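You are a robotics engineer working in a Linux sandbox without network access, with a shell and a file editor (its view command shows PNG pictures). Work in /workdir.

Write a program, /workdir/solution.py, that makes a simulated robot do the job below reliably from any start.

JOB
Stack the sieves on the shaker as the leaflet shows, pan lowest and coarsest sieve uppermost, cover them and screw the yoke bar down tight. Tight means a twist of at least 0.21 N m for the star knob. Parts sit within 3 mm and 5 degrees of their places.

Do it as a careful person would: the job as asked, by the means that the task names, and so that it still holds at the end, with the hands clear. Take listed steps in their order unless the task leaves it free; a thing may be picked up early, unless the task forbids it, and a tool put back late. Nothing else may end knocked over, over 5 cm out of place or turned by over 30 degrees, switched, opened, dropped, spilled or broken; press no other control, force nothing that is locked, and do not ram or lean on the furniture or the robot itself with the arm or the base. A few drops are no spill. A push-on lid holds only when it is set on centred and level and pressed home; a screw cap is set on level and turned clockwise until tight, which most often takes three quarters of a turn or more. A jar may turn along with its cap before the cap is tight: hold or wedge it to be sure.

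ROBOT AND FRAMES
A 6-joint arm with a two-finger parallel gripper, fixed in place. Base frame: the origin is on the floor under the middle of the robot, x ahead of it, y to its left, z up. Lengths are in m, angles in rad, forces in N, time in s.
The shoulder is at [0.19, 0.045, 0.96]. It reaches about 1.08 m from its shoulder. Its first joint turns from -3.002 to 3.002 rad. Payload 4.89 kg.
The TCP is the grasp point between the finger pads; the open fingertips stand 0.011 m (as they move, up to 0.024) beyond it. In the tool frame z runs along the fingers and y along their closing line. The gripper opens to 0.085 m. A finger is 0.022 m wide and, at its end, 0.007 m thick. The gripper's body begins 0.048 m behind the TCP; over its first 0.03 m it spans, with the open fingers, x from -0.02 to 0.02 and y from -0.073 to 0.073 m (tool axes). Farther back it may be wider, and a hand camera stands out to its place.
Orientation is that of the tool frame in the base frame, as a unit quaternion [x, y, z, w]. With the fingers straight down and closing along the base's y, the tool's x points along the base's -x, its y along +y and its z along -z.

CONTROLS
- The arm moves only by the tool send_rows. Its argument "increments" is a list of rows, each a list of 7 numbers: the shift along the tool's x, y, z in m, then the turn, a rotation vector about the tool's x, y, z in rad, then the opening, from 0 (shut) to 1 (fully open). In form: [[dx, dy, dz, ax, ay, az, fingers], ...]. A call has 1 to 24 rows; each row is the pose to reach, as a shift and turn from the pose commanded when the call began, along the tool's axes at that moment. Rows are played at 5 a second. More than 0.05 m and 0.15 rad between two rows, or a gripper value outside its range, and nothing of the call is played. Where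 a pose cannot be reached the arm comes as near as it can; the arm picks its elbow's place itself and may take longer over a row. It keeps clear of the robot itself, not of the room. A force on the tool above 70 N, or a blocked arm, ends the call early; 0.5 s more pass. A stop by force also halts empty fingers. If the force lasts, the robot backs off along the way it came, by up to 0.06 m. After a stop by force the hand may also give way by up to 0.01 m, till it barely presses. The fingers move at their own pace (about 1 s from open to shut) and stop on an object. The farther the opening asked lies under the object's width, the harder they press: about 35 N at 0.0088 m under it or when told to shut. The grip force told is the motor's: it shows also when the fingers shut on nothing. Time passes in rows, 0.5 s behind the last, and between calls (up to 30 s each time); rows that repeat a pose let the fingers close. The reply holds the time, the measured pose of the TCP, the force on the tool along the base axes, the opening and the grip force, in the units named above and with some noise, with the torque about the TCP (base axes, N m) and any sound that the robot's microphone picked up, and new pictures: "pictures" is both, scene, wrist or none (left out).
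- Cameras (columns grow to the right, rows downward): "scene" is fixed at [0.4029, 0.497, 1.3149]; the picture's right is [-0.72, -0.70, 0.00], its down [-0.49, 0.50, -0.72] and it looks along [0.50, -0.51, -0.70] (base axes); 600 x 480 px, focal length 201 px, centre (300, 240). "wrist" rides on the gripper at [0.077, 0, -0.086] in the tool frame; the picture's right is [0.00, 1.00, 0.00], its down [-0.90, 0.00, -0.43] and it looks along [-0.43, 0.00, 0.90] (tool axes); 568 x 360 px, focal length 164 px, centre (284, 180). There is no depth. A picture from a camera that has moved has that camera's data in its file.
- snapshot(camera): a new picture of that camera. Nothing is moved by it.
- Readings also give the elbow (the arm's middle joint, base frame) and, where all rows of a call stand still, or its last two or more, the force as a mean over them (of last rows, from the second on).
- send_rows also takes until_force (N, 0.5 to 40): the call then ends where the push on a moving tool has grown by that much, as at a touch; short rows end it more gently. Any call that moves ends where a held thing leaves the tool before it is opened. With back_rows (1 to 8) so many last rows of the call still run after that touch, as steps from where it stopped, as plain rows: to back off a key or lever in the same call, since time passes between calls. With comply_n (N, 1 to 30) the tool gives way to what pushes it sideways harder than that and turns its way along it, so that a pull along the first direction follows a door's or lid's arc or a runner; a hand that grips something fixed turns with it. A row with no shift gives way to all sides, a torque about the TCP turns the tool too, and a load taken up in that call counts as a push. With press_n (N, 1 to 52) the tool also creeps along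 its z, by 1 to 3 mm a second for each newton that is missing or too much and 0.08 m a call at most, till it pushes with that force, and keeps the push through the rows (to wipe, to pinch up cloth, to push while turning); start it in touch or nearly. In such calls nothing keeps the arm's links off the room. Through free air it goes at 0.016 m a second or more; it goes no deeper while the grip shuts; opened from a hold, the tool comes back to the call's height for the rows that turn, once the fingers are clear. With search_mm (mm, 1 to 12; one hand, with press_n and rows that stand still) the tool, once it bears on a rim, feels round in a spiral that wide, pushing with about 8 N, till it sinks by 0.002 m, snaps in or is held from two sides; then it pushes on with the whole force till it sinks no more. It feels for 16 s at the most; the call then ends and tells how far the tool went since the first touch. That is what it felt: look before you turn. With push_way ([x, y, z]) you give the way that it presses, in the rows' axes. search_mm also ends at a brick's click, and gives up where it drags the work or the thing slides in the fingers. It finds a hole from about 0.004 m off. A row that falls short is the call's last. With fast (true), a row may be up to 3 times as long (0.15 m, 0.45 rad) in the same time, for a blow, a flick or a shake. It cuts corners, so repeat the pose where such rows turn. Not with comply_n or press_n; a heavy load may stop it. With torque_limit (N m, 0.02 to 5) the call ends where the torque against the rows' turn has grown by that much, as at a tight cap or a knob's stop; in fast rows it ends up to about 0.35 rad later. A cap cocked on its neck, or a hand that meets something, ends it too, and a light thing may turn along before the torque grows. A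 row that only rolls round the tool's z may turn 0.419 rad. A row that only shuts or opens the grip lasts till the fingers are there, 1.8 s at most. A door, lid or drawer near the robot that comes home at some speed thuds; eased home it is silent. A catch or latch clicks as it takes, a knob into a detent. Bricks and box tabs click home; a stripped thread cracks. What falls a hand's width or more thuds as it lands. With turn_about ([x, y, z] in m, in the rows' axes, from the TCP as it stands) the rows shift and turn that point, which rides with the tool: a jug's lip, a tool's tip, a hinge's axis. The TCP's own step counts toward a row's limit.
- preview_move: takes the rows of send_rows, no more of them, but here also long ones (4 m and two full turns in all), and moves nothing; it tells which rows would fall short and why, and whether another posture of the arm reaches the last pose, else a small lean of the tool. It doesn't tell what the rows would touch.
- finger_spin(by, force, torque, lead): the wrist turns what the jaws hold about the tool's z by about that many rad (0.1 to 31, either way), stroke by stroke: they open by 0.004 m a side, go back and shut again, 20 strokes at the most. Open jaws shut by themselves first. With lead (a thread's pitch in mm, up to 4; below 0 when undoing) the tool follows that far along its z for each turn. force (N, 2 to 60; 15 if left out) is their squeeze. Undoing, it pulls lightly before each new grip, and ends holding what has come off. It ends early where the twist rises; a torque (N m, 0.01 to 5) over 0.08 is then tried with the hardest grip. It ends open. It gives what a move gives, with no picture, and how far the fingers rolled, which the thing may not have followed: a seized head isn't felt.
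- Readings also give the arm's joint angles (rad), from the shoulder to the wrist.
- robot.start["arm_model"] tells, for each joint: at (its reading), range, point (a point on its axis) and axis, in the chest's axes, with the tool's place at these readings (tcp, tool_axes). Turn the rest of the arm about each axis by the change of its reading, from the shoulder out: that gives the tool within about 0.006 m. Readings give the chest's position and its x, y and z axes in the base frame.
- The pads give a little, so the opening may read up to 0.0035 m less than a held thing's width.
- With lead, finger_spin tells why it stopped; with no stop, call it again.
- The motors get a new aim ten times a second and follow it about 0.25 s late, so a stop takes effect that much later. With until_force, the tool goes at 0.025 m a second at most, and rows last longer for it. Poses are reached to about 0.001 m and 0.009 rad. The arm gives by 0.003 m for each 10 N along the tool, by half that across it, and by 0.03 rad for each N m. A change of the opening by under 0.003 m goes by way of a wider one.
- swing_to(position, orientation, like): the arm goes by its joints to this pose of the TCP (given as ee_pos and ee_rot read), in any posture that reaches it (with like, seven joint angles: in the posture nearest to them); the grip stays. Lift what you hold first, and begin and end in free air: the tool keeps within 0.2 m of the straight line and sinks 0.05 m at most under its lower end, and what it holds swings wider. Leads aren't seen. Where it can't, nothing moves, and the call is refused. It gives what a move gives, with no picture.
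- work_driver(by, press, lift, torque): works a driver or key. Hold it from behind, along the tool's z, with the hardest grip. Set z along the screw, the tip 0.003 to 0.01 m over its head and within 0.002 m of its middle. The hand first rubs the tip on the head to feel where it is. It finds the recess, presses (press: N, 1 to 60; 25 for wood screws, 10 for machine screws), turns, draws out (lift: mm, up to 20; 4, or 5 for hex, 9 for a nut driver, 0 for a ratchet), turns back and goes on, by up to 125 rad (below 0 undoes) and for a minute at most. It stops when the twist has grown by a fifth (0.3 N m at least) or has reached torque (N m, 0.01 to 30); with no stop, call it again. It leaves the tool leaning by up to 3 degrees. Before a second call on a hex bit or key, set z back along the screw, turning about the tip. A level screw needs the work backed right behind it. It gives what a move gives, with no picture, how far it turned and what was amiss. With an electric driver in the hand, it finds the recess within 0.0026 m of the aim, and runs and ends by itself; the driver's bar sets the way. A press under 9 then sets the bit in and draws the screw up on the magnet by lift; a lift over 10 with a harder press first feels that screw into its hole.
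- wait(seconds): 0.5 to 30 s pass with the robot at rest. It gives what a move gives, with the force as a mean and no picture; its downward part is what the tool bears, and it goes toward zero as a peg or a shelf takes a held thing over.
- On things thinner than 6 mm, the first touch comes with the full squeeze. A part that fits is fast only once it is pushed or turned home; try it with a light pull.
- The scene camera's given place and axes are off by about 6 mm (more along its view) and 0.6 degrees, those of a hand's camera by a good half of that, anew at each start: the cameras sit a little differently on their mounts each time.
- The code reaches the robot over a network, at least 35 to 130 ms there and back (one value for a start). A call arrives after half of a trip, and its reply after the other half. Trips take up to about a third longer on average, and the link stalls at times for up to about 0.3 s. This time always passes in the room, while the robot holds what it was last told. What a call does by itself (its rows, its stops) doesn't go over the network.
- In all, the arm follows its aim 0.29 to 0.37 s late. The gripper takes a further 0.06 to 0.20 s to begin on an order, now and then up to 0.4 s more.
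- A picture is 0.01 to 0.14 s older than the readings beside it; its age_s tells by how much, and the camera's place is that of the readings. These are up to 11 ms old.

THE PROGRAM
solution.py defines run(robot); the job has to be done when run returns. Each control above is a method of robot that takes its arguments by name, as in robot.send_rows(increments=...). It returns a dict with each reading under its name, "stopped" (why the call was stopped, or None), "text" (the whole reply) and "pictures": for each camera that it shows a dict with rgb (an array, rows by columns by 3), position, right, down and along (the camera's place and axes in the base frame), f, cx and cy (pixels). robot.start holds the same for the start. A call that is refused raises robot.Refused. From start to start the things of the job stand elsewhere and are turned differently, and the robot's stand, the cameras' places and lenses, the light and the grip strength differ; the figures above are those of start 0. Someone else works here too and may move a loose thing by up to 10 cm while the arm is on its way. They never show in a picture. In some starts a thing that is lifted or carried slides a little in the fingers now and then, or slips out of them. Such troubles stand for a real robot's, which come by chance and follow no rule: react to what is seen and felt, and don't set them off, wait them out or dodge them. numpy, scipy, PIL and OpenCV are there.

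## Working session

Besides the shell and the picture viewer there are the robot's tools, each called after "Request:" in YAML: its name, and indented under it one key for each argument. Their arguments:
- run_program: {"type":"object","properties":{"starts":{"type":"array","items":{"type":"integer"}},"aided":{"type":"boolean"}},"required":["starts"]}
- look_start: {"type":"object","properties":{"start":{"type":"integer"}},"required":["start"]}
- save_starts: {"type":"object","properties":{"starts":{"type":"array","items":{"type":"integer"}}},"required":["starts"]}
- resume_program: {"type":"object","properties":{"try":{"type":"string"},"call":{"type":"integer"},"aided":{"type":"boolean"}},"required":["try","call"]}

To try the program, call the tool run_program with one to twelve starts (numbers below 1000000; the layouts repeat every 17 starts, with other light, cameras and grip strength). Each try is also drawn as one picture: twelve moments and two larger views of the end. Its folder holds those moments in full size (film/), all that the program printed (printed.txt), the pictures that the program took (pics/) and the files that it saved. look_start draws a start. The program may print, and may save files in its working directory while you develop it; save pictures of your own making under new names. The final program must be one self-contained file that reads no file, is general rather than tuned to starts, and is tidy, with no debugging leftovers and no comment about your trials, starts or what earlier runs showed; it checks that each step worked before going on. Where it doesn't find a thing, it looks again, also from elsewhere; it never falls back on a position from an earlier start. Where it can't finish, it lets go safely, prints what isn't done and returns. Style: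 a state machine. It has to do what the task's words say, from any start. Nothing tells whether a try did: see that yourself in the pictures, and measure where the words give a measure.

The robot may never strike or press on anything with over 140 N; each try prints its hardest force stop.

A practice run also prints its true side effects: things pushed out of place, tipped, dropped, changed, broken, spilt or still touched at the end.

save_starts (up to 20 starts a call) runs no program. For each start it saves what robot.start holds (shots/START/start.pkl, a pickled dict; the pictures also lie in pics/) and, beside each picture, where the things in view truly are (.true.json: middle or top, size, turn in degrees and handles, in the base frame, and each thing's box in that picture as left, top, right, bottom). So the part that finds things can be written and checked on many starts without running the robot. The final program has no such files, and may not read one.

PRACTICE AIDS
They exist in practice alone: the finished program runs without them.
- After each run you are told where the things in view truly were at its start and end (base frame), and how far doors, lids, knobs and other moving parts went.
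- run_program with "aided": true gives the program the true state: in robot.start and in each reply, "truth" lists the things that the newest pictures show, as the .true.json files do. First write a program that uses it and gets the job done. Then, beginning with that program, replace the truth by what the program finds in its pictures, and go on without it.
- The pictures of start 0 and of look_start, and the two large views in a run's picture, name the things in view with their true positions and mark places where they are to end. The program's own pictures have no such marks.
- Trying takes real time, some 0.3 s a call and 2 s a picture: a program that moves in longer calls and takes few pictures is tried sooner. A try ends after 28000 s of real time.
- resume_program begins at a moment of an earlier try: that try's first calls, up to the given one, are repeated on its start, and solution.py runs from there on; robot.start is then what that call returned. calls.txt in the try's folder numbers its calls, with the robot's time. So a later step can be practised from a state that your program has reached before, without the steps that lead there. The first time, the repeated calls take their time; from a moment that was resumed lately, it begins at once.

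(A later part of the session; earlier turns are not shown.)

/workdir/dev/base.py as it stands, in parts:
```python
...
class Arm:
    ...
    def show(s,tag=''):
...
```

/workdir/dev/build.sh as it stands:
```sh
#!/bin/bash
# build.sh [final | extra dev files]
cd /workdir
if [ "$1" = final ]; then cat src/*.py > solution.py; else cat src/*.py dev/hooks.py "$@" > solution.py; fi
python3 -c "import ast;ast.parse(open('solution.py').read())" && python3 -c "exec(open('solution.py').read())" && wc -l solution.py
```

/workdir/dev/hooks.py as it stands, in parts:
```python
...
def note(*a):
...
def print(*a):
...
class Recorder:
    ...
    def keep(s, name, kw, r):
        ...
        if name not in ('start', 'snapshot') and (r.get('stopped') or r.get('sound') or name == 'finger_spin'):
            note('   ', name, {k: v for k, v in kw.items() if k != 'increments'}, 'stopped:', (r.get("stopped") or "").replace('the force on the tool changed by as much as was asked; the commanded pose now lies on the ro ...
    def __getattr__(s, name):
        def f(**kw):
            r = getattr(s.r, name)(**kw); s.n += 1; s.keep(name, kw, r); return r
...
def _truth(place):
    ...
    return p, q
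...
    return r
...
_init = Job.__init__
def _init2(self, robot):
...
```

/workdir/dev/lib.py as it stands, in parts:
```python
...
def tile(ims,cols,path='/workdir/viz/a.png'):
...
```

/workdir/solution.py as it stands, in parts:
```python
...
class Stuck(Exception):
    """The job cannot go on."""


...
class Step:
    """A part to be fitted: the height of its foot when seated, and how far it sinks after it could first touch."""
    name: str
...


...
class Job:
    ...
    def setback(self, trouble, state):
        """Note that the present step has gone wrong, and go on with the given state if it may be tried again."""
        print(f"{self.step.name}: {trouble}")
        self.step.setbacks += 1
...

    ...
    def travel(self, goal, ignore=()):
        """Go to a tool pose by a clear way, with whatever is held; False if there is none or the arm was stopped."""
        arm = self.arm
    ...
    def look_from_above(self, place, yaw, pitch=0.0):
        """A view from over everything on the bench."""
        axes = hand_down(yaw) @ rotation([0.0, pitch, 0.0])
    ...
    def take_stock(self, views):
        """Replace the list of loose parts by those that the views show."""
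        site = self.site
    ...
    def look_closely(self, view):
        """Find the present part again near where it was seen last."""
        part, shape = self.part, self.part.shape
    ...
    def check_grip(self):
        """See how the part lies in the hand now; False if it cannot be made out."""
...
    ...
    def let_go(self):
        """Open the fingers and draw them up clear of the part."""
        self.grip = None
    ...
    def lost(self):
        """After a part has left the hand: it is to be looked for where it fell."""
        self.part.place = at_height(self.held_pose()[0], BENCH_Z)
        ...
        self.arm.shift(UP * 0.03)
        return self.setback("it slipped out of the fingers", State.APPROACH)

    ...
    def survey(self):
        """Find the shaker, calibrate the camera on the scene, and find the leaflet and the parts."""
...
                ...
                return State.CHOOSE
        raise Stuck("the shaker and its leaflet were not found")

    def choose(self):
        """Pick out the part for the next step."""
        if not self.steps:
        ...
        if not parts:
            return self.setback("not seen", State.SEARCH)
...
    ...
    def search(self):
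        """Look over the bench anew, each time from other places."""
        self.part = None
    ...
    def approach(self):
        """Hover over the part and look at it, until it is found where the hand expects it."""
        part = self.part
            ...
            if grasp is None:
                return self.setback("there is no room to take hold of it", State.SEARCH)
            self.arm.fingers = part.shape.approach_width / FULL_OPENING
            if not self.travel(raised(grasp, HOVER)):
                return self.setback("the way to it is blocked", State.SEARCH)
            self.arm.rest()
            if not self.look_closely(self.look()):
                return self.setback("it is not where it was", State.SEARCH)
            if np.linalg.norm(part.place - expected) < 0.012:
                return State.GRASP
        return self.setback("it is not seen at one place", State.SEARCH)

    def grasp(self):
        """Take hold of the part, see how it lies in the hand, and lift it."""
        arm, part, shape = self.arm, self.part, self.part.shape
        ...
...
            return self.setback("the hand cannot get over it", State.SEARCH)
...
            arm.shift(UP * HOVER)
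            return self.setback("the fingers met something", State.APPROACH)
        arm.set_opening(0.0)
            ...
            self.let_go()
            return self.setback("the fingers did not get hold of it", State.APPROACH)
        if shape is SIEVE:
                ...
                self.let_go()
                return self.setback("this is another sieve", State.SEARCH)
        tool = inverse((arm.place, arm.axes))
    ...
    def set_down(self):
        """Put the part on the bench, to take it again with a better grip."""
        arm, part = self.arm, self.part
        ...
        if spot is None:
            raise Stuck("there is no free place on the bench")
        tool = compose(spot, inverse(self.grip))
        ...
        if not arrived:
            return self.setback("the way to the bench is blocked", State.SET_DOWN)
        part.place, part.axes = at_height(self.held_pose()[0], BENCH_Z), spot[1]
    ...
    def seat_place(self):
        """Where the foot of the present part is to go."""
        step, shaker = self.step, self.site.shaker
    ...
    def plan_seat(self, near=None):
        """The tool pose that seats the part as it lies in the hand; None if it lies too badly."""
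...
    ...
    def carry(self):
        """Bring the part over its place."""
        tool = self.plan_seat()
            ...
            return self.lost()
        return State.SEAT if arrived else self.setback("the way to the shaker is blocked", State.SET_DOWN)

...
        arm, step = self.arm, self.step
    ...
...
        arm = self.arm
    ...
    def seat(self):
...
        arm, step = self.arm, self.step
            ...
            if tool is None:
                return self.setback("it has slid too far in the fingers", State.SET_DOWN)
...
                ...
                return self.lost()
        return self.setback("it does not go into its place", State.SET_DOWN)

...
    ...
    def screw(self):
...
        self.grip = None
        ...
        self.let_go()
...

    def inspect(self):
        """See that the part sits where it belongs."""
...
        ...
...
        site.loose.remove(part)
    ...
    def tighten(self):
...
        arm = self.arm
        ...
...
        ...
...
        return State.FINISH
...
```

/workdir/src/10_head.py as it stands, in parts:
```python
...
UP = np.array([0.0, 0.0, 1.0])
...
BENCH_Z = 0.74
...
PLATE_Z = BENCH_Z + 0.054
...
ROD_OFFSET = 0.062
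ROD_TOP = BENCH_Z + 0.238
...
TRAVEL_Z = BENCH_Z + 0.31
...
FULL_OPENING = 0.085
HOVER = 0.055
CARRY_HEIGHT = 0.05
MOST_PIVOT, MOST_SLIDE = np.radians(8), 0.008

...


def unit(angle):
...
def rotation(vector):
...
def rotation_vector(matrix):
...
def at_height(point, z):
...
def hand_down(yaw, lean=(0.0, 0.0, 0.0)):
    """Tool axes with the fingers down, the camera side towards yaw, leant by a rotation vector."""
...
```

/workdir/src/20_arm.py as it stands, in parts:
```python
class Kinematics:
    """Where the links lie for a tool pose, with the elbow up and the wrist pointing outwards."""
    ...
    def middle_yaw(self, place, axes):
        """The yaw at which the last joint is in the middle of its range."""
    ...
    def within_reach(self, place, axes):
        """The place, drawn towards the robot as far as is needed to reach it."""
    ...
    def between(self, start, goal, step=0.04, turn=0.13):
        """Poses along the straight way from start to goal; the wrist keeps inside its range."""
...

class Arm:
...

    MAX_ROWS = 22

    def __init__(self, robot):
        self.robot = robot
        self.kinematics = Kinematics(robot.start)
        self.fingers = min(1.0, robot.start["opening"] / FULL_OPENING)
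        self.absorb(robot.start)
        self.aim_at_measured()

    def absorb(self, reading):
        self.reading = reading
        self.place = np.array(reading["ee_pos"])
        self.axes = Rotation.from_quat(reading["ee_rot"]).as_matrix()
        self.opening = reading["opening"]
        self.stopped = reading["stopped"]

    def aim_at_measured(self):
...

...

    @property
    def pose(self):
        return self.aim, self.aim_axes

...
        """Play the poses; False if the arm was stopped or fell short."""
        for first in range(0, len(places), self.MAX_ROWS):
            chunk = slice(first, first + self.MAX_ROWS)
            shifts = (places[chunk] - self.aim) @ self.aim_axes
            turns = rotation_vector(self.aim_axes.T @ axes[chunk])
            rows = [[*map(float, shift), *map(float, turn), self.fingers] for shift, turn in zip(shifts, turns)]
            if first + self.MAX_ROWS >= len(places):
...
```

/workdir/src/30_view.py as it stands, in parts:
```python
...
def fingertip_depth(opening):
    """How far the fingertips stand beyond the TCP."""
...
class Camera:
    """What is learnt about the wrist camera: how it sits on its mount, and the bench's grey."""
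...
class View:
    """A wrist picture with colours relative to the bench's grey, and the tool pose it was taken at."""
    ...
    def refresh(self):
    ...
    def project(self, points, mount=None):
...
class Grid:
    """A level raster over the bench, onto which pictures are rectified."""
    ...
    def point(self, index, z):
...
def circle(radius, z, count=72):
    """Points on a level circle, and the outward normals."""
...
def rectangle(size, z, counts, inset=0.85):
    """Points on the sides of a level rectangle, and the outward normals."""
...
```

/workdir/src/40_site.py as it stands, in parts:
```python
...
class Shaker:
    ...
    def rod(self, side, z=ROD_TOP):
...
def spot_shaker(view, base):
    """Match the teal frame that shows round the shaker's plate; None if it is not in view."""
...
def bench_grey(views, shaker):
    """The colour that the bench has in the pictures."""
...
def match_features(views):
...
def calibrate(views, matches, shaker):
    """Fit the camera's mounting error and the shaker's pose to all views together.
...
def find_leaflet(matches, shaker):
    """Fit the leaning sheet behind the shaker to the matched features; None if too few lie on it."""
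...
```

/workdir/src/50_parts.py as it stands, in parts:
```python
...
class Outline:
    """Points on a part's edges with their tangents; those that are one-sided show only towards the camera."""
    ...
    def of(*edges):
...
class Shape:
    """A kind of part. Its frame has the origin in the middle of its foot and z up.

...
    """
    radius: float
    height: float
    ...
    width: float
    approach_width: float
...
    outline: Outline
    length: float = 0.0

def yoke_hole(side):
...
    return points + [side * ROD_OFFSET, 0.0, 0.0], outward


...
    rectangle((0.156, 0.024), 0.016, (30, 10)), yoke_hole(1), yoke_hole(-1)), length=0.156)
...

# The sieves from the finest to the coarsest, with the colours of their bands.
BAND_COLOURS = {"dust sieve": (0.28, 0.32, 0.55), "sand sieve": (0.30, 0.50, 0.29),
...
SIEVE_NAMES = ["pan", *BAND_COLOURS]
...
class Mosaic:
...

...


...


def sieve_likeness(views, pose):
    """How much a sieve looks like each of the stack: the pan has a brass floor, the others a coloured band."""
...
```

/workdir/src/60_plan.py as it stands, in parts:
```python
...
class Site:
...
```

Request:
resume_program:
  try: "012_start1"
  call: 312
  aided: true

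```text
start 1: the program ran to its end; ended at 611 s after 63 calls; force stops 0; side effects: shaker yoke is still touched; picture: runs/017_start1/film.png
truly, at the start (base frame, m): catch pan middle [0.85, -0.13, 0.757], turned -96.0 degrees; dust sieve middle [0.473, 0.332, 0.757], turned -41.0 degrees; sand sieve middle [0.945, 0.036, 0.757], turned 54.0 degrees; grit sieve middle [0.304, 0.262, 0.757], turned -104.0 degrees; gravel sieve middle [0.581, 0.021, 0.757], turned -52.0 degrees; sieve cover middle [0.426, 0.204, 0.755], turned -121.0 degrees; yoke bar middle [0.744, 0.044, 0.748], turned 40.0 degrees; star knob middle [0.345, 0.357, 0.749], turned 25.0 degrees; star knob middle [0.38, 0.525, 0.749], turned -45.0 degrees
truly, at the end (base frame, m): catch pan middle [0.635, 0.21, 0.81], turned -133.0 degrees; dust sieve middle [0.636, 0.21, 0.835], turned -126.0 degrees; sand sieve middle [0.635, 0.21, 0.86], turned -5.0 degrees; grit sieve middle [0.634, 0.21, 0.885], turned -15.0 degrees; gravel sieve middle [0.634, 0.21, 0.91], turned -89.0 degrees; sieve cover middle [0.633, 0.211, 0.934], turned -150.0 degrees; yoke bar middle [0.634, 0.21, 0.99], turned -45.0 degrees; star knob middle [0.345, 0.357, 0.749], turned 25.0 degrees; leaflet middle [0.736, 0.39, 0.873], turned -32.0 degrees
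```

```bash
cd /workdir && grep -v "until_force" runs/017_start1/dev_log.txt | cut -c1-320 | tr -d ','
```

```text
   5 t= 483.9 OFF (0 0) p=[0.2 0.0] z=0.9773 F=[-0.3 0.8 0.0] M=[-0.03 0.06 -0.01] 
       -> p=[-0.9 0.2] z=0.9771 F=[0.5 0.1 -2.4] M=[-0.01 0.14 0.03] [([0.635 0.21 0.958] 0)] rot [0.001 0.002 0.0] None
  10 t= 495.0 OFF (1.2 0) p=[1.8 0.1] z=1.0051 F=[-0.1 1.1 1.2] M=[-0.01 -0.01 0.03] 
       -> p=[1.0 0.3] z=0.9796 F=[-0.6 0.1 1.3] M=[-0.01 -0.0 0.02] [([0.634 0.212 0.961] 0)] rot [0.0 0.0 0.002] None
  16 t= 512.0 OFF (0 1.2) p=[-0.5 1.0] z=0.9770 F=[-0.6 0.3 -0.5] M=[0.04 0.15 0.01] 
       -> p=[-0.3 1.4] z=0.9770 F=[-0.2 -0.4 -2.2] M=[-0.06 -0.17 -0.01] [([0.635 0.211 0.958] 0)] rot [0.002 0.004 -0.004] None
  21 t= 523.5 OFF (-1.2 0) p=[-1.6 -0.8] z=1.0043 F=[0.1 1.0 -0.7] M=[0.0 0.03 0.05] 
       -> p=[-1.5 -0.3] z=0.9867 F=[0.2 0.6 0.3] M=[-0.02 -0.02 -0.02] [([0.635 0.209 0.968] 0)] rot [-0.0 0.004 -0.002] None
  27 t= 537.9 OFF (0 -1.2) p=[-0.1 -0.2] z=0.9890 F=[-0.1 1.2 2.1] M=[-0.01 0.02 -0.08] 
       -> p=[-0.0 -0.5] z=0.9769 F=[0.1 0.4 -1.0] M=[-0.04 0.04 0.04] [([0.634 0.21 0.958] 0)] rot [-0.003 -0.001 0.004] None
  32 t= 548.9 OFF (2.2 0) p=[2.1 0.1] z=1.0053 F=[-0.8 -0.5 1.7] M=[0.01 0.01 -0.02] 
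       -> p=[2.2 0.1] z=1.0046 F=[0.0 -0.0 -2.6] M=[-0.01 0.19 -0.09] [([0.633 0.212 0.986] 0)] rot [0.004 0.0 -0.002] None
  37 t= 558.5 OFF (0 2.2) p=[-0.4 3.8] z=1.0048 F=[-0.6 0.4 0.8] M=[0.02 0.02 -0.01] 
       -> p=[-0.5 3.5] z=1.0048 F=[-0.1 -0.2 -2.5] M=[-0.01 0.22 0.02] [([0.637 0.213 0.986] 0)] rot [-0.006 -0.004 0.004] None
  42 t= 568.1 OFF (-2.2 0) p=[-2.7 0.1] z=1.0047 F=[-1.3 -1.8 1.0] M=[-0.0 -0.04 -0.02] 
       -> p=[-2.6 0.1] z=1.0046 F=[0.2 0.1 -2.5] M=[0.04 0.13 -0.05] [([0.636 0.209 0.986] 0)] rot [0.006 -0.002 0.004] None
  47 t= 577.7 OFF (0 -2.2) p=[0.9 -2.6] z=1.0046 F=[0.3 -1.6 -2.1] M=[-0.02 0.11 -0.01] 
       -> p=[1.0 -2.7] z=1.0046 F=[0.0 -0.2 -2.5] M=[-0.06 0.1 -0.03] [([0.632 0.209 0.986] 0)] rot [-0.006 0.0 -0.006] None
  52 t= 587.5 OFF (3.5 0) p=[3.1 1.2] z=1.0045 F=[0.5 -0.1 -2.1] M=[0.09 0.26 -0.04] 
       -> p=[3.4 0.3] z=1.0046 F=[0.1 0.2 -2.4] M=[-0.01 -0.19 -0.04] [([0.632 0.213 0.986] 0)] rot [0.002 -0.001 0.004] None
  57 t= 597.2 OFF (0 3.5) p=[0.0 2.3] z=1.0045 F=[0.1 -0.4 -0.7] M=[-0.01 -0.08 0.01] 
       -> p=[0.5 2.5] z=1.0037 F=[0.3 -0.7 -2.4] M=[0.08 -0.16 -0.04] [([0.636 0.212 0.985] 1)] rot [0.002 -0.012 -0.009] None
  62 t= 608.0 OFF (0 0) p=[-0.7 -0.4] z=0.9997 F=[-0.2 0.4 1.6] M=[-0.0 0.01 -0.01] 
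       -> p=[0.4 -0.5] z=0.9769 F=[-0.0 0.4 0.2] M=[0.06 -0.13 -0.01] [([0.634 0.21 0.958] 0)] rot [0.0 0.0 0.0] None
```

```bash
cd /workdir && python3 - <<'EOF'
import re
p='src/20_arm.py'; s=open(p).read()
i=s.index('class Arm:')
s=s[:i]+'''class Arm:
    """Sends rows, and keeps track of the measured pose and of the commanded one (the aim)."""

    MAX_ROWS = 22

    def __init__(self, robot):
        self.robot = robot
        self.kinematics = Kinematics(robot.start)
        self.fingers = min(1.0, robot.start["opening"] / FULL_OPENING)
        self.absorb(robot.start)
        self.aim_at_measured()

    def absorb(self, reading):
        self.reading = reading
        self.place = np.array(reading["ee_pos"])
        self.axes = Rotation.from_quat(reading["ee_rot"]).as_matrix()
        self.opening = reading["opening"]
        self.stopped = reading["stopped"]

    def aim_at_measured(self):
        self.aim, self.aim_axes, self.arrivals = self.place.copy(), self.axes.copy(), 1

    def refine_aim(self):
        """The arm stops a little beside its aim, each time otherwise: the aim is the mean of where it stops."""
        self.arrivals = min(self.arrivals + 1, 5)
        self.aim = self.aim + (self.place - self.aim) / self.arrivals
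        self.aim_axes = rotation(rotation_vector(self.axes @ self.aim_axes.T) / self.arrivals) @ self.aim_axes

    @property
    def pose(self):
        return self.aim, self.aim_axes

    def follow(self, places, axes, rest=1, **options):
        """Play the poses; False if the arm was stopped or fell short."""
        for first in range(0, len(places), self.MAX_ROWS):
            chunk = slice(first, first + self.MAX_ROWS)
            shifts = (places[chunk] - self.aim) @ self.aim_axes
            turns = rotation_vector(self.aim_axes.T @ axes[chunk])
            rows = [[*map(float, shift), *map(float, turn), self.fingers] for shift, turn in zip(shifts, turns)]
            if first + self.MAX_ROWS >= len(places):
                rows += [rows[-1]] * rest
            self.absorb(self.robot.send_rows(increments=rows, **options))
            self.aim, self.aim_axes = places[chunk][-1].copy(), axes[chunk][-1].copy()
            astray = (np.linalg.norm(self.place - self.aim) > 0.02 or "out of reach" in self.reading["text"]
                      or np.linalg.norm(rotation_vector(self.axes @ self.aim_axes.T)) > 0.08)
            if self.stopped or astray:
                self.aim_at_measured()
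                return False
        self.refine_aim()
        return True

    def move(self, place, axes=None, step=0.04, rest=1):
        goal = (np.asarray(place, float), self.aim_axes if axes is None else axes)
        return self.follow(*self.kinematics.between(self.pose, goal, step), rest=rest)

    def shift(self, offset, **options):
        return self.move(self.aim + offset, **options)

    def feel(self, offset, force=4.0, step=0.002):
        """Shift at an even, slow pace until the push on the tool has grown by force; True at a touch."""
        rows = int(np.ceil(np.linalg.norm(offset) / step))
        places = self.aim + np.outer(np.arange(1, rows + 1) / rows, offset)
        return not self.follow(places, np.tile(self.aim_axes, (rows, 1, 1)), until_force=force)

    def press(self, force, rows=12):
        """Push along the fingers for a while, giving way to the sides; returns how far the tool sank."""
        height = self.place[2]
        self.absorb(self.robot.send_rows(increments=[[0.0] * 6 + [self.fingers]] * rows, press_n=force, comply_n=1.0))
        self.aim_at_measured()
        return height - self.place[2]

    def set_opening(self, width):
        self.fingers = float(np.clip(width / FULL_OPENING, 0.0, 1.0))
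        return self.shift(np.zeros(3), rest=2)

    def rest(self, seconds=0.5):
        self.absorb(self.robot.wait(seconds=seconds))

    def spin(self, **options):
        self.absorb(self.robot.finger_spin(**options))
        self.fingers = min(1.0, self.opening / FULL_OPENING)
        self.aim_at_measured()

    def picture(self):
        return self.robot.snapshot(camera="wrist")["pictures"]["wrist"]

'''
open(p,'w').write(s)

p='src/50_parts.py'; s=open(p).read()
i=s.index('def yoke_hole'); j=s.index('# The sieves from the finest')
s=s[:i]+'''def yoke_hole(side):
    points, outward = circle(0.0049, 0.016, 24)
    return points + [side * ROD_OFFSET, 0.0, 0.0], outward


SIEVE = Shape(0.042, 0.033, np.array([0.0, 0.0392, 0.039]), 0.0049, 0.030, 0.003, Outline.of(
    circle(0.0417, 0.033, 90), circle(0.0393, 0.033, 90), (*circle(0.0411, 0.0153, 90), "near side"),
    (*circle(0.0399, 0.0117, 60), "near side")))
COVER = Shape(0.042, 0.031, np.array([0.0, 0.0, 0.035]), 0.0315, 0.055, 0.003, Outline.of(
    circle(0.0417, 0.0108, 120), (*circle(0.0153, 0.010, 48), "near side")))
YOKE = Shape(0.012, 0.016, np.array([0.0, 0.0, 0.027]), 0.024, 0.048, 0.0018, Outline.of(
    rectangle((0.156, 0.024), 0.016, (30, 10)), yoke_hole(1), yoke_hole(-1)), length=0.156)
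KNOB = Shape(0.016, 0.018, np.array([0.0, 0.0, 0.027]), 0.0315, 0.052, 0.0018, Outline.of(
    circle(0.00654, 0.018, 36), circle(0.0041, 0.018, 24)))

'''+s[j:]
s=s.replace('''    """A kind of part. Its frame has the origin in the middle of its foot and z up."""
''','''    """A kind of part. Its frame has the origin in the middle of its foot and z up.

    The grip is the place of the TCP when the part is held, the width is what lies between the pads, and the
    funnel is how far off its place the part still slides in.
    """
''').replace('''    approach_width: float
    outline''','''    approach_width: float
    funnel: float
    outline''')
open(p,'w').write(s)

p='src/10_head.py'; s=open(p).read()
s=re.sub(r'NUDGES = .*\n','',s)
s=s.replace('''CAMERA_PLACE = np.array([0.077, 0.0, -0.086])
''','''
# The star knobs: the thread's pitch in mm, and the twist in N m that they are given (tight is 0.21).
THREAD_PITCH = 1.25
TWIST = 0.32
''')
open(p,'w').write(s)
EOF
cat > src/70_job.py <<'EOF'


class State(Enum):
    SURVEY = auto()
    CHOOSE = auto()
    SEARCH = auto()
    APPROACH = auto()
    GRASP = auto()
    SET_DOWN = auto()
    CARRY = auto()
    SEAT = auto()
    SCREW = auto()
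    INSPECT = auto()
    TIGHTEN = auto()
    FINISH = auto()


class Stuck(Exception):
    """The job cannot go on."""


@dataclass
class Step:
    """A part to be fitted: the height of its foot when seated, and how far it sinks after it could first touch."""
    name: str
    shape: Shape
    seat_z: float
    sink: float
    side: int = 0
    setbacks: int = 0


def leaflet_steps():
    steps = [Step(name, SIEVE, PLATE_Z + i * SIEVE_PITCH, SKIRT) for i, name in enumerate(SIEVE_NAMES)]
    steps.append(Step("cover", COVER, PLATE_Z + 5 * SIEVE_PITCH, SKIRT))
    yoke_z = steps[-1].seat_z + COVER.height
    steps.append(Step("yoke bar", YOKE, yoke_z, ROD_TOP - yoke_z))
    return steps + [Step("star knob", KNOB, ROD_TOP - 0.004, 0.004, side) for side in (1, -1)]


class Job:
    MAX_SETBACKS = 12

    def __init__(self, robot):
        self.arm = Arm(robot)
        self.camera = Camera()
        self.steps = leaflet_steps()
        self.site = None
        self.part = None
        self.grip = None
        self.grip_seen = None

    def run(self):
        handlers = {State.SURVEY: self.survey, State.CHOOSE: self.choose, State.SEARCH: self.search,
                    State.APPROACH: self.approach, State.GRASP: self.grasp, State.SET_DOWN: self.set_down,
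                    State.CARRY: self.carry, State.SEAT: self.seat, State.SCREW: self.screw,
                    State.INSPECT: self.inspect, State.TIGHTEN: self.tighten, State.FINISH: self.finish}
        state = State.SURVEY
        while state is not None:
            state = handlers[state]()

    @property
    def step(self):
        return self.steps[0]

    def setback(self, trouble, state):
        """Note that the present step has gone wrong, and go on with the given state if it may be tried again."""
        print(f"{self.step.name}: {trouble}")
        self.step.setbacks += 1
        if self.step.setbacks > self.MAX_SETBACKS:
            raise Stuck(trouble)
        return state

    # Looking and moving.

    def look(self):
        return View(self.arm.picture(), self.camera, self.arm.place, self.arm.axes, self.arm.opening)

    def travel(self, goal, ignore=()):
        """Go to a tool pose by a clear way, with whatever is held; False if there is none or the arm was stopped."""
        arm = self.arm
        spheres = hand_spheres(arm.opening)
        if self.grip is not None:
            spheres = np.vstack([spheres, part_spheres(self.part.shape, self.grip)])
        way = self.site.route(arm.pose, goal, spheres, self.grip is not None, [self.part, *ignore])
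        return way is not None and arm.follow(*way)

    def look_from_above(self, place, yaw, pitch=0.0):
        """A view from over everything on the bench."""
        axes = hand_down(yaw) @ rotation([0.0, pitch, 0.0])
        self.arm.move(self.arm.kinematics.within_reach(place, axes), axes, rest=2)
        return self.look()

    def rise(self):
        arm = self.arm
        if arm.place[2] < TRAVEL_Z - 0.005:
            goal = arm.kinematics.within_reach(at_height(arm.place, TRAVEL_Z), arm.axes), arm.axes
            if not (self.site and self.travel(goal)):
                arm.move(*goal)

    def look_along_bench(self, shaker, back=-0.10, turn=0.0):
        yaw = shaker.front + turn
        return [self.look_from_above(shaker.point(across, back, TRAVEL_Z) - 0.077 * unit(yaw), yaw)
                for across in (0.4, 0.2, -0.2, -0.4)]

    def look_round_shaker(self, shaker, turn=0.0):
        over = at_height(shaker.centre, TRAVEL_Z)
        middle = self.arm.kinematics.middle_yaw(over, hand_down(0.0)) + turn
        return [self.look_from_above(over - 0.04 * unit(middle + yaw), middle + yaw, pitch)
                for yaw, pitch in np.radians([(150, 0), (90, -15), (30, 15), (-30, -20), (-90, 15), (-150, 0)])]

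    def take_stock(self, views):
        """Replace the list of loose parts by those that the views show."""
        site = self.site
        mosaic = Mosaic(views, Grid(site.shaker.centre, 0.64, 0.002), site.solids())
        wanted = [step.shape for step in self.steps]
        covers = mosaic.find(COVER, wanted.count(COVER), 0.45)
        sieves = [sieve for sieve in mosaic.find(SIEVE, 8, 0.2)
                  if all(np.linalg.norm(sieve.place - cover.place) > 0.06 for cover in covers)]
        names = [step.name for step in self.steps if step.shape is SIEVE]
        likeness = [sieve_likeness(views, sieve.pose)[len(SIEVE_NAMES) - len(names):] + sieve.score for sieve in sieves]
        site.loose = covers + mosaic.find(YOKE, wanted.count(YOKE), 0.55) + mosaic.find(KNOB, wanted.count(KNOB), 0.5)
        for i, j in zip(*linear_sum_assignment(np.reshape(likeness, (len(sieves), len(names))), maximize=True)):
            sieves[i].name = names[j]
            site.loose.append(sieves[i])

    def look_closely(self, view):
        """Find the present part again near where it was seen last."""
        part, shape = self.part, self.part.shape
        mosaic = Mosaic([view], Grid(part.place, 0.14 + shape.length / 2 + shape.radius, 0.0015), self.site.solids())
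        others = [other for other in self.site.loose if other is not part]
        for found in sorted(mosaic.find(shape, 4, 0.15), key=lambda found: np.linalg.norm(found.place - part.place)):
            if any(np.linalg.norm(found.place - other.place) < 0.015 for other in others):
                continue
            fit_level([view], found)
            if found.score > 0.55:
                part.place, part.axes = found.pose
                return True
        return False

    # The part in the hand.

    def still_held(self):
        return abs(self.arm.opening - self.part.shape.width) < 0.003

    def check_grip(self):
        """See how the part lies in the hand now; False if it cannot be made out."""
        view, shape = self.look(), self.part.shape
        tool = view.tool_place, view.tool_axes
        before = compose(tool, self.grip_seen)
        after, quality = fit_in_hand(view, shape, before)
        if quality > 0.45 and picture_shift(view, shape, before, after) > 1.0:
            seen = compose(inverse(tool), after)
            self.grip = compose(compose(seen, inverse(self.grip_seen)), self.grip)
            self.grip_seen = seen
        return quality > 0.45

    def held_pose(self):
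        return compose((self.arm.place, self.arm.axes), self.grip)

    def let_go(self):
        """Open the fingers and draw them up clear of the part."""
        self.grip = None
        self.arm.set_opening(self.part.shape.approach_width)
        self.arm.shift(UP * HOVER, rest=2)

    def lost(self):
        """After a part has left the hand: it is to be looked for where it fell."""
        self.part.place = at_height(self.held_pose()[0], BENCH_Z)
        self.grip = None
        self.arm.rest(1.0)
        self.arm.shift(UP * 0.03)
        return self.setback("it slipped out of the fingers", State.APPROACH)

    # The states.

    def survey(self):
        """Find the shaker, calibrate the camera on the scene, and find the leaflet and the parts."""
        base = self.arm.kinematics.base
        for side, turn in ((0.0, 0.0), (0.3, 0.15), (-0.3, -0.15), (0.0, 0.25)):
            overview = self.look_from_above(at_height(base + [0.46, side, 0.0], BENCH_Z + 0.46), np.pi + side)
            shaker = spot_shaker(overview, base)
            if shaker is None:
                continue
            views = [overview, *self.look_along_bench(shaker, turn=turn), *self.look_round_shaker(shaker, turn)]
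            self.camera.grey = bench_grey(views, shaker)
            for view in views:
                view.refresh()
            matches = match_features(views)
            shaker, quality = calibrate(views, matches, shaker)
            leaflet = find_leaflet(matches, shaker) if matches else None
            if quality > 0.35 and leaflet:
                self.site = Site(self.arm.kinematics, shaker, leaflet)
                self.take_stock(views)
                return State.CHOOSE
        raise Stuck("the shaker and its leaflet were not found")

    def choose(self):
        """Pick out the part for the next step."""
        if not self.steps:
            return State.TIGHTEN
        step = self.step
        parts = [part for part in self.site.loose if part.shape is step.shape and part.name in ("", step.name)]
        if not parts:
            return self.setback("not seen", State.SEARCH)
        self.part = max(parts, key=lambda part: self.site.shaker.axes[:, 0] @ part.place * step.side)
        return State.APPROACH

    def search(self):
        """Look over the bench anew, each time from other places."""
        self.part = None
        self.rise()
        self.arm.set_opening(FULL_OPENING)
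        shaker, count = self.site.shaker, self.step.setbacks
        views = self.look_along_bench(shaker, (-0.12, 0.02, -0.2)[count % 3], (0.5, -0.5)[count % 2])
        self.take_stock(views + self.look_round_shaker(shaker)[::2])
        return State.CHOOSE

    def approach(self):
        """Hover over the part and look at it, until it is found where the hand expects it."""
        part = self.part
        for _ in range(4):
            grasp, expected = self.site.grasp_pose(part), part.place
            if grasp is None:
                return self.setback("there is no room to take hold of it", State.SEARCH)
            self.arm.fingers = part.shape.approach_width / FULL_OPENING
            if not self.travel(raised(grasp, HOVER)):
                return self.setback("the way to it is blocked", State.SEARCH)
            self.arm.rest()
            if not self.look_closely(self.look()):
                return self.setback("it is not where it was", State.SEARCH)
            if np.linalg.norm(part.place - expected) < 0.012:
                return State.GRASP
        return self.setback("it is not seen at one place", State.SEARCH)

    def grasp(self):
        """Take hold of the part, see how it lies in the hand, and lift it."""
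        arm, part, shape = self.arm, self.part, self.part.shape
        grasp = self.site.grasp_pose(part, near=arm.axes)
        if grasp is None or not arm.move(*raised(grasp, 0.035)):
            return self.setback("the hand cannot get over it", State.SEARCH)
        if arm.feel(grasp[0] - arm.aim, 6.0, 0.004):
            arm.shift(UP * HOVER)
            return self.setback("the fingers met something", State.APPROACH)
        arm.set_opening(0.0)
        view = self.look()
        fit_level([view], part, 0.004)
        if not self.still_held() or part.score < 0.4:
            self.let_go()
            return self.setback("the fingers did not get hold of it", State.APPROACH)
        if shape is SIEVE:
            likeness = sieve_likeness([view], part.pose)
            if likeness.max() > 0.4 and SIEVE_NAMES[np.argmax(likeness)] != part.name:
                self.let_go()
                return self.setback("this is another sieve", State.SEARCH)
        tool = inverse((arm.place, arm.axes))
        self.grip_seen = compose(tool, fit_in_hand(view, shape, part.pose, far=False)[0])
        self.grip = between_pads(shape, compose(tool, part.pose))
        arm.move(arm.kinematics.within_reach(arm.aim + UP * CARRY_HEIGHT, arm.aim_axes), step=0.02)
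        return State.CARRY if self.still_held() else self.lost()

    def set_down(self):
        """Put the part on the bench, to take it again with a better grip."""
        arm, part = self.arm, self.part
        spot = self.site.free_spot(part, self.grip)
        if spot is None:
            raise Stuck("there is no free place on the bench")
        tool = compose(spot, inverse(self.grip))
        arrived = self.travel(raised(tool, CARRY_HEIGHT))
        if arrived:
            arm.feel(-UP * (CARRY_HEIGHT + 0.01), 4.0, 0.003)
        if not self.still_held():
            return self.lost()
        if not arrived:
            return self.setback("the way to the bench is blocked", State.SET_DOWN)
        part.place, part.axes = at_height(self.held_pose()[0], BENCH_Z), spot[1]
        self.let_go()
        return State.APPROACH

    def seat_place(self):
        """Where the foot of the present part is to go."""
        step, shaker = self.step, self.site.shaker
        return shaker.rod(step.side, step.seat_z)

    def plan_seat(self, near=None):
        """The tool pose that seats the part as it lies in the hand; None if it lies too badly."""
        site, shape, axis = self.site, self.part.shape, self.grip[1][:, 2]
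        if abs(axis[0]) > np.sin(MOST_PIVOT) or abs(axis[1]) > 0.04 or self.grip[0][2] > shape.grip[2] + MOST_SLIDE:
            return None
        yaws = (0.0, np.pi) if shape.length else np.radians(np.arange(0, 360, 5))
        poses = [compose((self.seat_place(), rotation(UP * (site.shaker.yaw + yaw))), inverse(self.grip))
                 for yaw in yaws]
        costs = [turning_cost(axes, near) for _, axes in poses]
        return site.best_pose(poses, costs, shape.approach_width, HOVER, site.fitted)

    def carry(self):
        """Bring the part over its place."""
        tool = self.plan_seat()
        if tool is None:
            return State.SET_DOWN
        arrived = self.travel(raised(tool, self.step.sink + 0.014))
        if not self.still_held():
            return self.lost()
        return State.SEAT if arrived else self.setback("the way to the shaker is blocked", State.SET_DOWN)

    def push_home(self):
        """Lower the part until it bears, and let it find its way in; True if it has gone in."""
        arm, step = self.arm, self.step
        arm.feel(-UP * (step.sink + 0.012), 2.5, 0.0012 if step.sink < 0.02 else 0.002)
        for attempt in range(6):
            if not self.still_held() or (arm.press(4.0) < 0.0007 and attempt > 0):
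                break
        if not self.still_held():
            return False
        if step.shape is KNOB:
            return self.held_pose()[0][2] < ROD_TOP + 0.002 and self.caught_on_rod()
        return self.held_pose()[0][2] < step.seat_z + 0.0025

    def caught_on_rod(self):
        """Whether the held knob resists a light push to either side."""
        arm = self.arm
        arm.shift(UP * 0.0006)
        middle, closing = arm.aim, arm.aim_axes[:, 1]
        caught = all(arm.feel(middle + side * 0.0025 * closing - arm.aim, 5.0, 0.0005) for side in (1, -1))
        if caught:
            arm.move(middle)
            arm.press(4.0, rows=8)
        return caught

    def seat(self):
        """Put the part in its place; where it lands on an edge, lift it and try close by."""
        arm, step = self.arm, self.step
        nudges = [np.zeros(3)] * 2 + [step.shape.funnel * unit(a) for a in np.radians([0, 180, 90, 270])]
        for nudge in nudges:
            tool = self.plan_seat(arm.axes) if self.check_grip() else None
            if tool is None:
                return self.setback("it has slid too far in the fingers", State.SET_DOWN)
            arm.move(tool[0] + tool[1] @ nudge + UP * (step.sink + 0.005), tool[1])
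            if self.still_held() and self.push_home():
                if step.shape is KNOB:
                    return State.SCREW
                self.let_go()
                return State.INSPECT
            if self.still_held():
                arm.move(at_height(arm.aim, tool[0][2] + step.sink + 0.010), step=0.01)
            if not self.still_held():
                return self.lost()
        return self.setback("it does not go into its place", State.SET_DOWN)

    def run_down(self):
        """Turn the knob between the fingers until it is tight; False if it never gets tight."""
        for _ in range(5):
            self.arm.spin(by=20.0, force=15.0, torque=TWIST, lead=THREAD_PITCH)
            if self.arm.stopped:
                return "twist" in self.arm.stopped
        return False

    def screw(self):
        """Run the knob down its rod."""
        self.grip = None
        tight = self.run_down()
        self.let_go()
        return State.INSPECT if tight else self.setback("it did not get tight", State.SEARCH)

    def inspect(self):
        """See that the part sits where it belongs."""
        part, step, site = self.part, self.step, self.site
        place = self.seat_place()
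        if step.shape is KNOB:
            place[2] = site.fitted[6].place[2] + YOKE.height
        part.place, part.axes = place, site.shaker.axes
        fit_level([self.look()], part, 0.004)
        if part.score < 0.45 or np.linalg.norm(part.place - place) > 0.003:
            raise Stuck("it does not sit in its place")
        site.loose.remove(part)
        site.fitted.append(part)
        self.steps.pop(0)
        return State.CHOOSE

    def tighten(self):
        """Try the first knob again, which the second may have eased."""
        arm = self.arm
        self.part = self.site.fitted[-2]
        grasp = self.site.grasp_pose(self.part, upright_only=True)
        if grasp is None or not self.travel(raised(grasp, HOVER)) or arm.feel(grasp[0] - arm.aim, 6.0, 0.004):
            raise Stuck("the first star knob cannot be reached")
        tight = self.run_down()
        self.let_go()
        if not tight:
            raise Stuck("the first star knob does not get tight")
        return State.FINISH

    def finish(self):
        self.part = None
        self.rise()
        return None


def run(robot):
    Job(robot).run()
EOF
python3 - <<'EOF'
p='/workdir/src/50_parts.py'; s=open(p).read()
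s=s.replace('''def sieve_likeness(''','''def between_pads(shape, grip):
    """A grip as seen, set right along the closing line, where the pads leave the part no play."""
    place, axes = grip
    axis = axes[:, 2]
    pinched = place + axis * ((fingertip_depth(shape.width) - 0.008 - place[2]) / axis[2])
    return place - [0.0, pinched[1] + shape.grip[1], 0.0], axes


def picture_shift(view, shape, first, second):
    """How many pixels the outline moves between two poses."""
    before, after = (view.project(place + shape.outline.points @ axes.T) for place, axes in (first, second))
    return np.percentile(np.linalg.norm(after - before, axis=1), 80)


def sieve_likeness(''')
open(p,'w').write(s)
p='/workdir/dev/hooks.py'; s=open(p).read()
i=s.index('_settle = Arm.settle'); j=s.index('_init = Job.__init__')
s=s[:i]+'''_press = Arm.press
def _press2(self, *a, **k):
    r = _press(self, *a, **k); j = JOB[0]
    if j and j.grip is not None: note('    press sank', round(r * 1e3, 1), 'foot-seat', ((j.held_pose()[0] - j.seat_place()) * 1e3).round(1).tolist(), 'F', self.reading.get('mean force'))
    return r
Arm.press = _press2
_cg = Job.check_grip
def _cg2(self):
    g = self.grip; r = _cg(self)
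    note('    grip', 'SLID' if g is not self.grip else 'same', (self.grip[0] * 1e3).round(1).tolist(), np.degrees(self.grip[1][:2, 2]).round(1).tolist(), _truth(self.held_pose()[0])); return r
Job.check_grip = _cg2
'''+s[j:]
s=s.replace('''r['text'][:400].replace('\\n', ' | ') if name == 'finger_spin' else '')''','''r['text'].split('chest axes')[-1].split('\\n', 1)[-1].replace('\\n', ' | ') if name == 'finger_spin' else '')''')
s=s.replace('''(r.get("stopped") or "")[:60]''','''(r.get("stopped") or "").replace('the force on the tool changed by as much as was asked; the commanded pose now lies on the row', 'touch#').split('#')[0][:120]''')
open(p,'w').write(s)
EOF
sed -i 's/np.array(p\[.position.\])-A@CAMERA_PLACE/np.array(p["position"])-A@np.array([.077,0,-.086])/' dev/lib.py; dev/build.sh
```

```text
1554 solution.py
```

Request:
run_program:
  starts: [0,2,3,4]
  aided: true

```text
start 0: the program ran to its end; ended at 1654 s after 652 calls; force stops 0; side effects: none; picture: runs/018_start0/film.png
truly, at the start (base frame, m): catch pan middle [1.007, -0.261, 0.757], turned -133.0 degrees; dust sieve middle [0.507, 0.257, 0.757], turned -138.0 degrees; sand sieve middle [0.621, -0.176, 0.757], turned -120.0 degrees; grit sieve middle [0.572, 0.362, 0.757], turned -165.0 degrees; gravel sieve middle [0.869, -0.379, 0.757], turned -61.0 degrees; sieve cover middle [0.539, -0.06, 0.755], turned -42.0 degrees; yoke bar middle [0.796, -0.15, 0.748], turned 73.0 degrees; star knob middle [0.471, 0.165, 0.749], turned -11.0 degrees; star knob middle [0.357, 0.161, 0.749], turned 127.0 degrees
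truly, at the end (base frame, m): catch pan middle [0.671, 0.034, 0.81], turned -145.0 degrees; dust sieve middle [0.671, 0.034, 0.835], turned 148.0 degrees; sand sieve middle [0.672, 0.034, 0.86], turned -171.0 degrees; grit sieve middle [0.672, 0.034, 0.885], turned 108.0 degrees; gravel sieve middle [0.671, 0.033, 0.91], turned -40.0 degrees; sieve cover middle [0.671, 0.033, 0.934], turned -52.0 degrees; yoke bar middle [0.669, 0.033, 0.958], turned 135.0 degrees; star knob middle [0.421, 0.171, 0.749], turned 17.0 degrees; star knob middle [0.714, -0.01, 0.975], turned 87.0 degrees
pan: it slipped out of the fingers
gravel sieve: the fingers did not get hold of it
yoke bar: it slipped out of the fingers
yoke bar: it slipped out of the fingers
star knob: it slipped out of the fingers
star knob: it is not where it was
star knob: it is not where it was
star knob: it is not where it was
star knob: not seen
star knob: not seen
star knob: it is not where it was
star knob: it is not where it was
star knob: not seen
star knob: it is not where it was
star knob: it is not where it was
star knob: not seen
star knob: it is not where it was
star knob: it is not where it was
star knob: not seen
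star knob: it is not where it was
star knob: it is not where it was
aceback (most recent call last):
  File "solution.py", line 1552, in run
    try: _run(rec)
         ~~~~^^^^^
  File "solution.py", line 1479, in run
    Job(robot).run()
    ~~~~~~~~~~~~~~^^
  File "solution.py", line 1139, in run
    state = handlers[state]()
  File "solution.py", line 1523, in g
    r = f(self)
  File "solution.py", line 1310, in approach
    return self.setback("it is not where it was", State.SEARCH)
           ~~~~~~~~~~~~^^^^^^^^^^^^^^^^^^^^^^^^^^^^^^^^^^^^^^^^
  File "solution.py", line 1150, in setback
    raise Stuck(trouble)
<run_path>.Stuck: it is not where it was

start 2: the program ran to its end; ended at 1602 s after 621 calls; force stops 0; side effects: none; picture: runs/018_start2/film.png
truly, at the start (base frame, m): catch pan middle [0.743, -0.264, 0.757], turned -56.0 degrees; dust sieve middle [0.622, 0.295, 0.757], turned 105.0 degrees; sand sieve middle [0.865, -0.049, 0.757], turned 39.0 degrees; grit sieve middle [0.398, 0.374, 0.757], turned -59.0 degrees; gravel sieve middle [0.682, -0.139, 0.757], turned -133.0 degrees; sieve cover middle [0.535, -0.063, 0.755], turned 25.0 degrees; yoke bar middle [0.952, -0.156, 0.748], turned -124.0 degrees; star knob middle [0.526, 0.201, 0.749], turned 24.0 degrees; star knob middle [0.484, 0.292, 0.749], turned -5.0 degrees
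truly, at the end (base frame, m): catch pan middle [0.635, 0.069, 0.81], turned -81.0 degrees; dust sieve middle [0.635, 0.069, 0.835], turned 0.0 degrees; sand sieve middle [0.636, 0.07, 0.86], turned -6.0 degrees; grit sieve middle [0.636, 0.07, 0.885], turned -156.0 degrees; gravel sieve middle [0.636, 0.07, 0.91], turned -149.0 degrees; sieve cover middle [0.636, 0.07, 0.934], turned 6.0 degrees; yoke bar middle [0.635, 0.069, 0.958], turned 135.0 degrees; star knob middle [0.58, 0.406, 0.749], turned -58.0 degrees; star knob middle [0.679, 0.026, 0.975], turned -62.0 degrees; leaflet middle [0.857, 0.311, 0.873], turned -47.0 degrees
grit sieve: it slipped out of the fingers
cover: it slipped out of the fingers
yoke bar: it slipped out of the fingers
yoke bar: it is not where it was
star knob: it has slid too far in the fingers
star knob: it slipped out of the fingers
star knob: it is not where it was
star knob: it is not where it was
star knob: it is not where it was
star knob: it is not where it was
star knob: it is not where it was
star knob: it is not where it was
star knob: it is not where it was
star knob: it is not where it was
star knob: it is not where it was
star knob: it is not where it was
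star knob: it is not where it was
star knob: it is not where it was
star knob: it is not where it was
star knob: it is not where it was
aceback (most recent call last):
  File "solution.py", line 1552, in run
    try: _run(rec)
         ~~~~^^^^^
  File "solution.py", line 1479, in run
    Job(robot).run()
    ~~~~~~~~~~~~~~^^
  File "solution.py", line 1139, in run
    state = handlers[state]()
  File "solution.py", line 1523, in g
    r = f(self)
  File "solution.py", line 1310, in approach
    return self.setback("it is not where it was", State.SEARCH)
           ~~~~~~~~~~~~^^^^^^^^^^^^^^^^^^^^^^^^^^^^^^^^^^^^^^^^
  File "solution.py", line 1150, in setback
    raise Stuck(trouble)
<run_path>.Stuck: it is not where it was

start 3: the program ran to its end; ended at 839 s after 234 calls; force stops 0; side effects: none; picture: runs/018_start3/film.png
truly, at the start (base frame, m): catch pan middle [0.887, -0.302, 0.757], turned 2.0 degrees; dust sieve middle [0.354, 0.224, 0.757], turned 50.0 degrees; sand sieve middle [0.772, -0.111, 0.757], turned 170.0 degrees; grit sieve middle [0.416, 0.346, 0.757], turned 110.0 degrees; gravel sieve middle [0.606, -0.042, 0.757], turned 67.0 degrees; sieve cover middle [0.471, 0.073, 0.755], turned 62.0 degrees; yoke bar middle [0.817, 0.151, 0.748], turned -51.0 degrees; star knob middle [0.591, 0.321, 0.749], turned -80.0 degrees; star knob middle [0.514, 0.381, 0.749], turned -108.0 degrees
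truly, at the end (base frame, m): catch pan middle [0.67, 0.104, 0.81], turned -43.0 degrees; dust sieve middle [0.671, 0.103, 0.835], turned -27.0 degrees; sand sieve middle [0.671, 0.103, 0.86], turned 134.0 degrees; grit sieve middle [0.671, 0.103, 0.885], turned 17.0 degrees; gravel sieve middle [0.672, 0.104, 0.91], turned 30.0 degrees; sieve cover middle [0.671, 0.104, 0.934], turned 52.0 degrees; yoke bar middle [0.67, 0.104, 0.958], turned -45.0 degrees; star knob middle [0.714, 0.061, 0.975], turned -131.0 degrees; star knob middle [0.626, 0.149, 0.975], turned -162.0 degrees; leaflet middle [0.893, 0.322, 0.873], turned -43.0 degrees

start 4: the program ran to its end; ended at 946 s after 296 calls; force stops 0; side effects: none; picture: runs/018_start4/film.png
truly, at the start (base frame, m): catch pan middle [1.031, -0.079, 0.757], turned -95.0 degrees; dust sieve middle [0.528, 0.287, 0.757], turned 158.0 degrees; sand sieve middle [0.547, -0.018, 0.757], turned 96.0 degrees; grit sieve middle [0.309, 0.259, 0.757], turned -156.0 degrees; gravel sieve middle [0.689, -0.085, 0.757], turned 112.0 degrees; sieve cover middle [0.421, 0.124, 0.755], turned 6.0 degrees; yoke bar middle [0.854, -0.082, 0.748], turned 47.0 degrees; star knob middle [0.422, 0.46, 0.749], turned 80.0 degrees; star knob middle [0.397, 0.398, 0.749], turned -26.0 degrees
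truly, at the end (base frame, m): catch pan middle [0.635, 0.14, 0.81], turned -118.0 degrees; dust sieve middle [0.635, 0.14, 0.835], turned 56.0 degrees; sand sieve middle [0.636, 0.14, 0.86], turned 1.0 degrees; grit sieve middle [0.636, 0.141, 0.885], turned 116.0 degrees; gravel sieve middle [0.636, 0.141, 0.91], turned 120.0 degrees; sieve cover middle [0.636, 0.141, 0.934], turned -13.0 degrees; yoke bar middle [0.635, 0.139, 0.958], turned -45.0 degrees; star knob middle [0.591, 0.184, 0.975], turned 20.0 degrees; star knob middle [0.679, 0.096, 0.975], turned -95.0 degrees; leaflet middle [0.877, 0.257, 0.873], turned -54.0 degrees
dust sieve: it slipped out of the fingers
sand sieve: it slipped out of the fingers
gravel sieve: the fingers did not get hold of it
gravel sieve: it is not where it was
```

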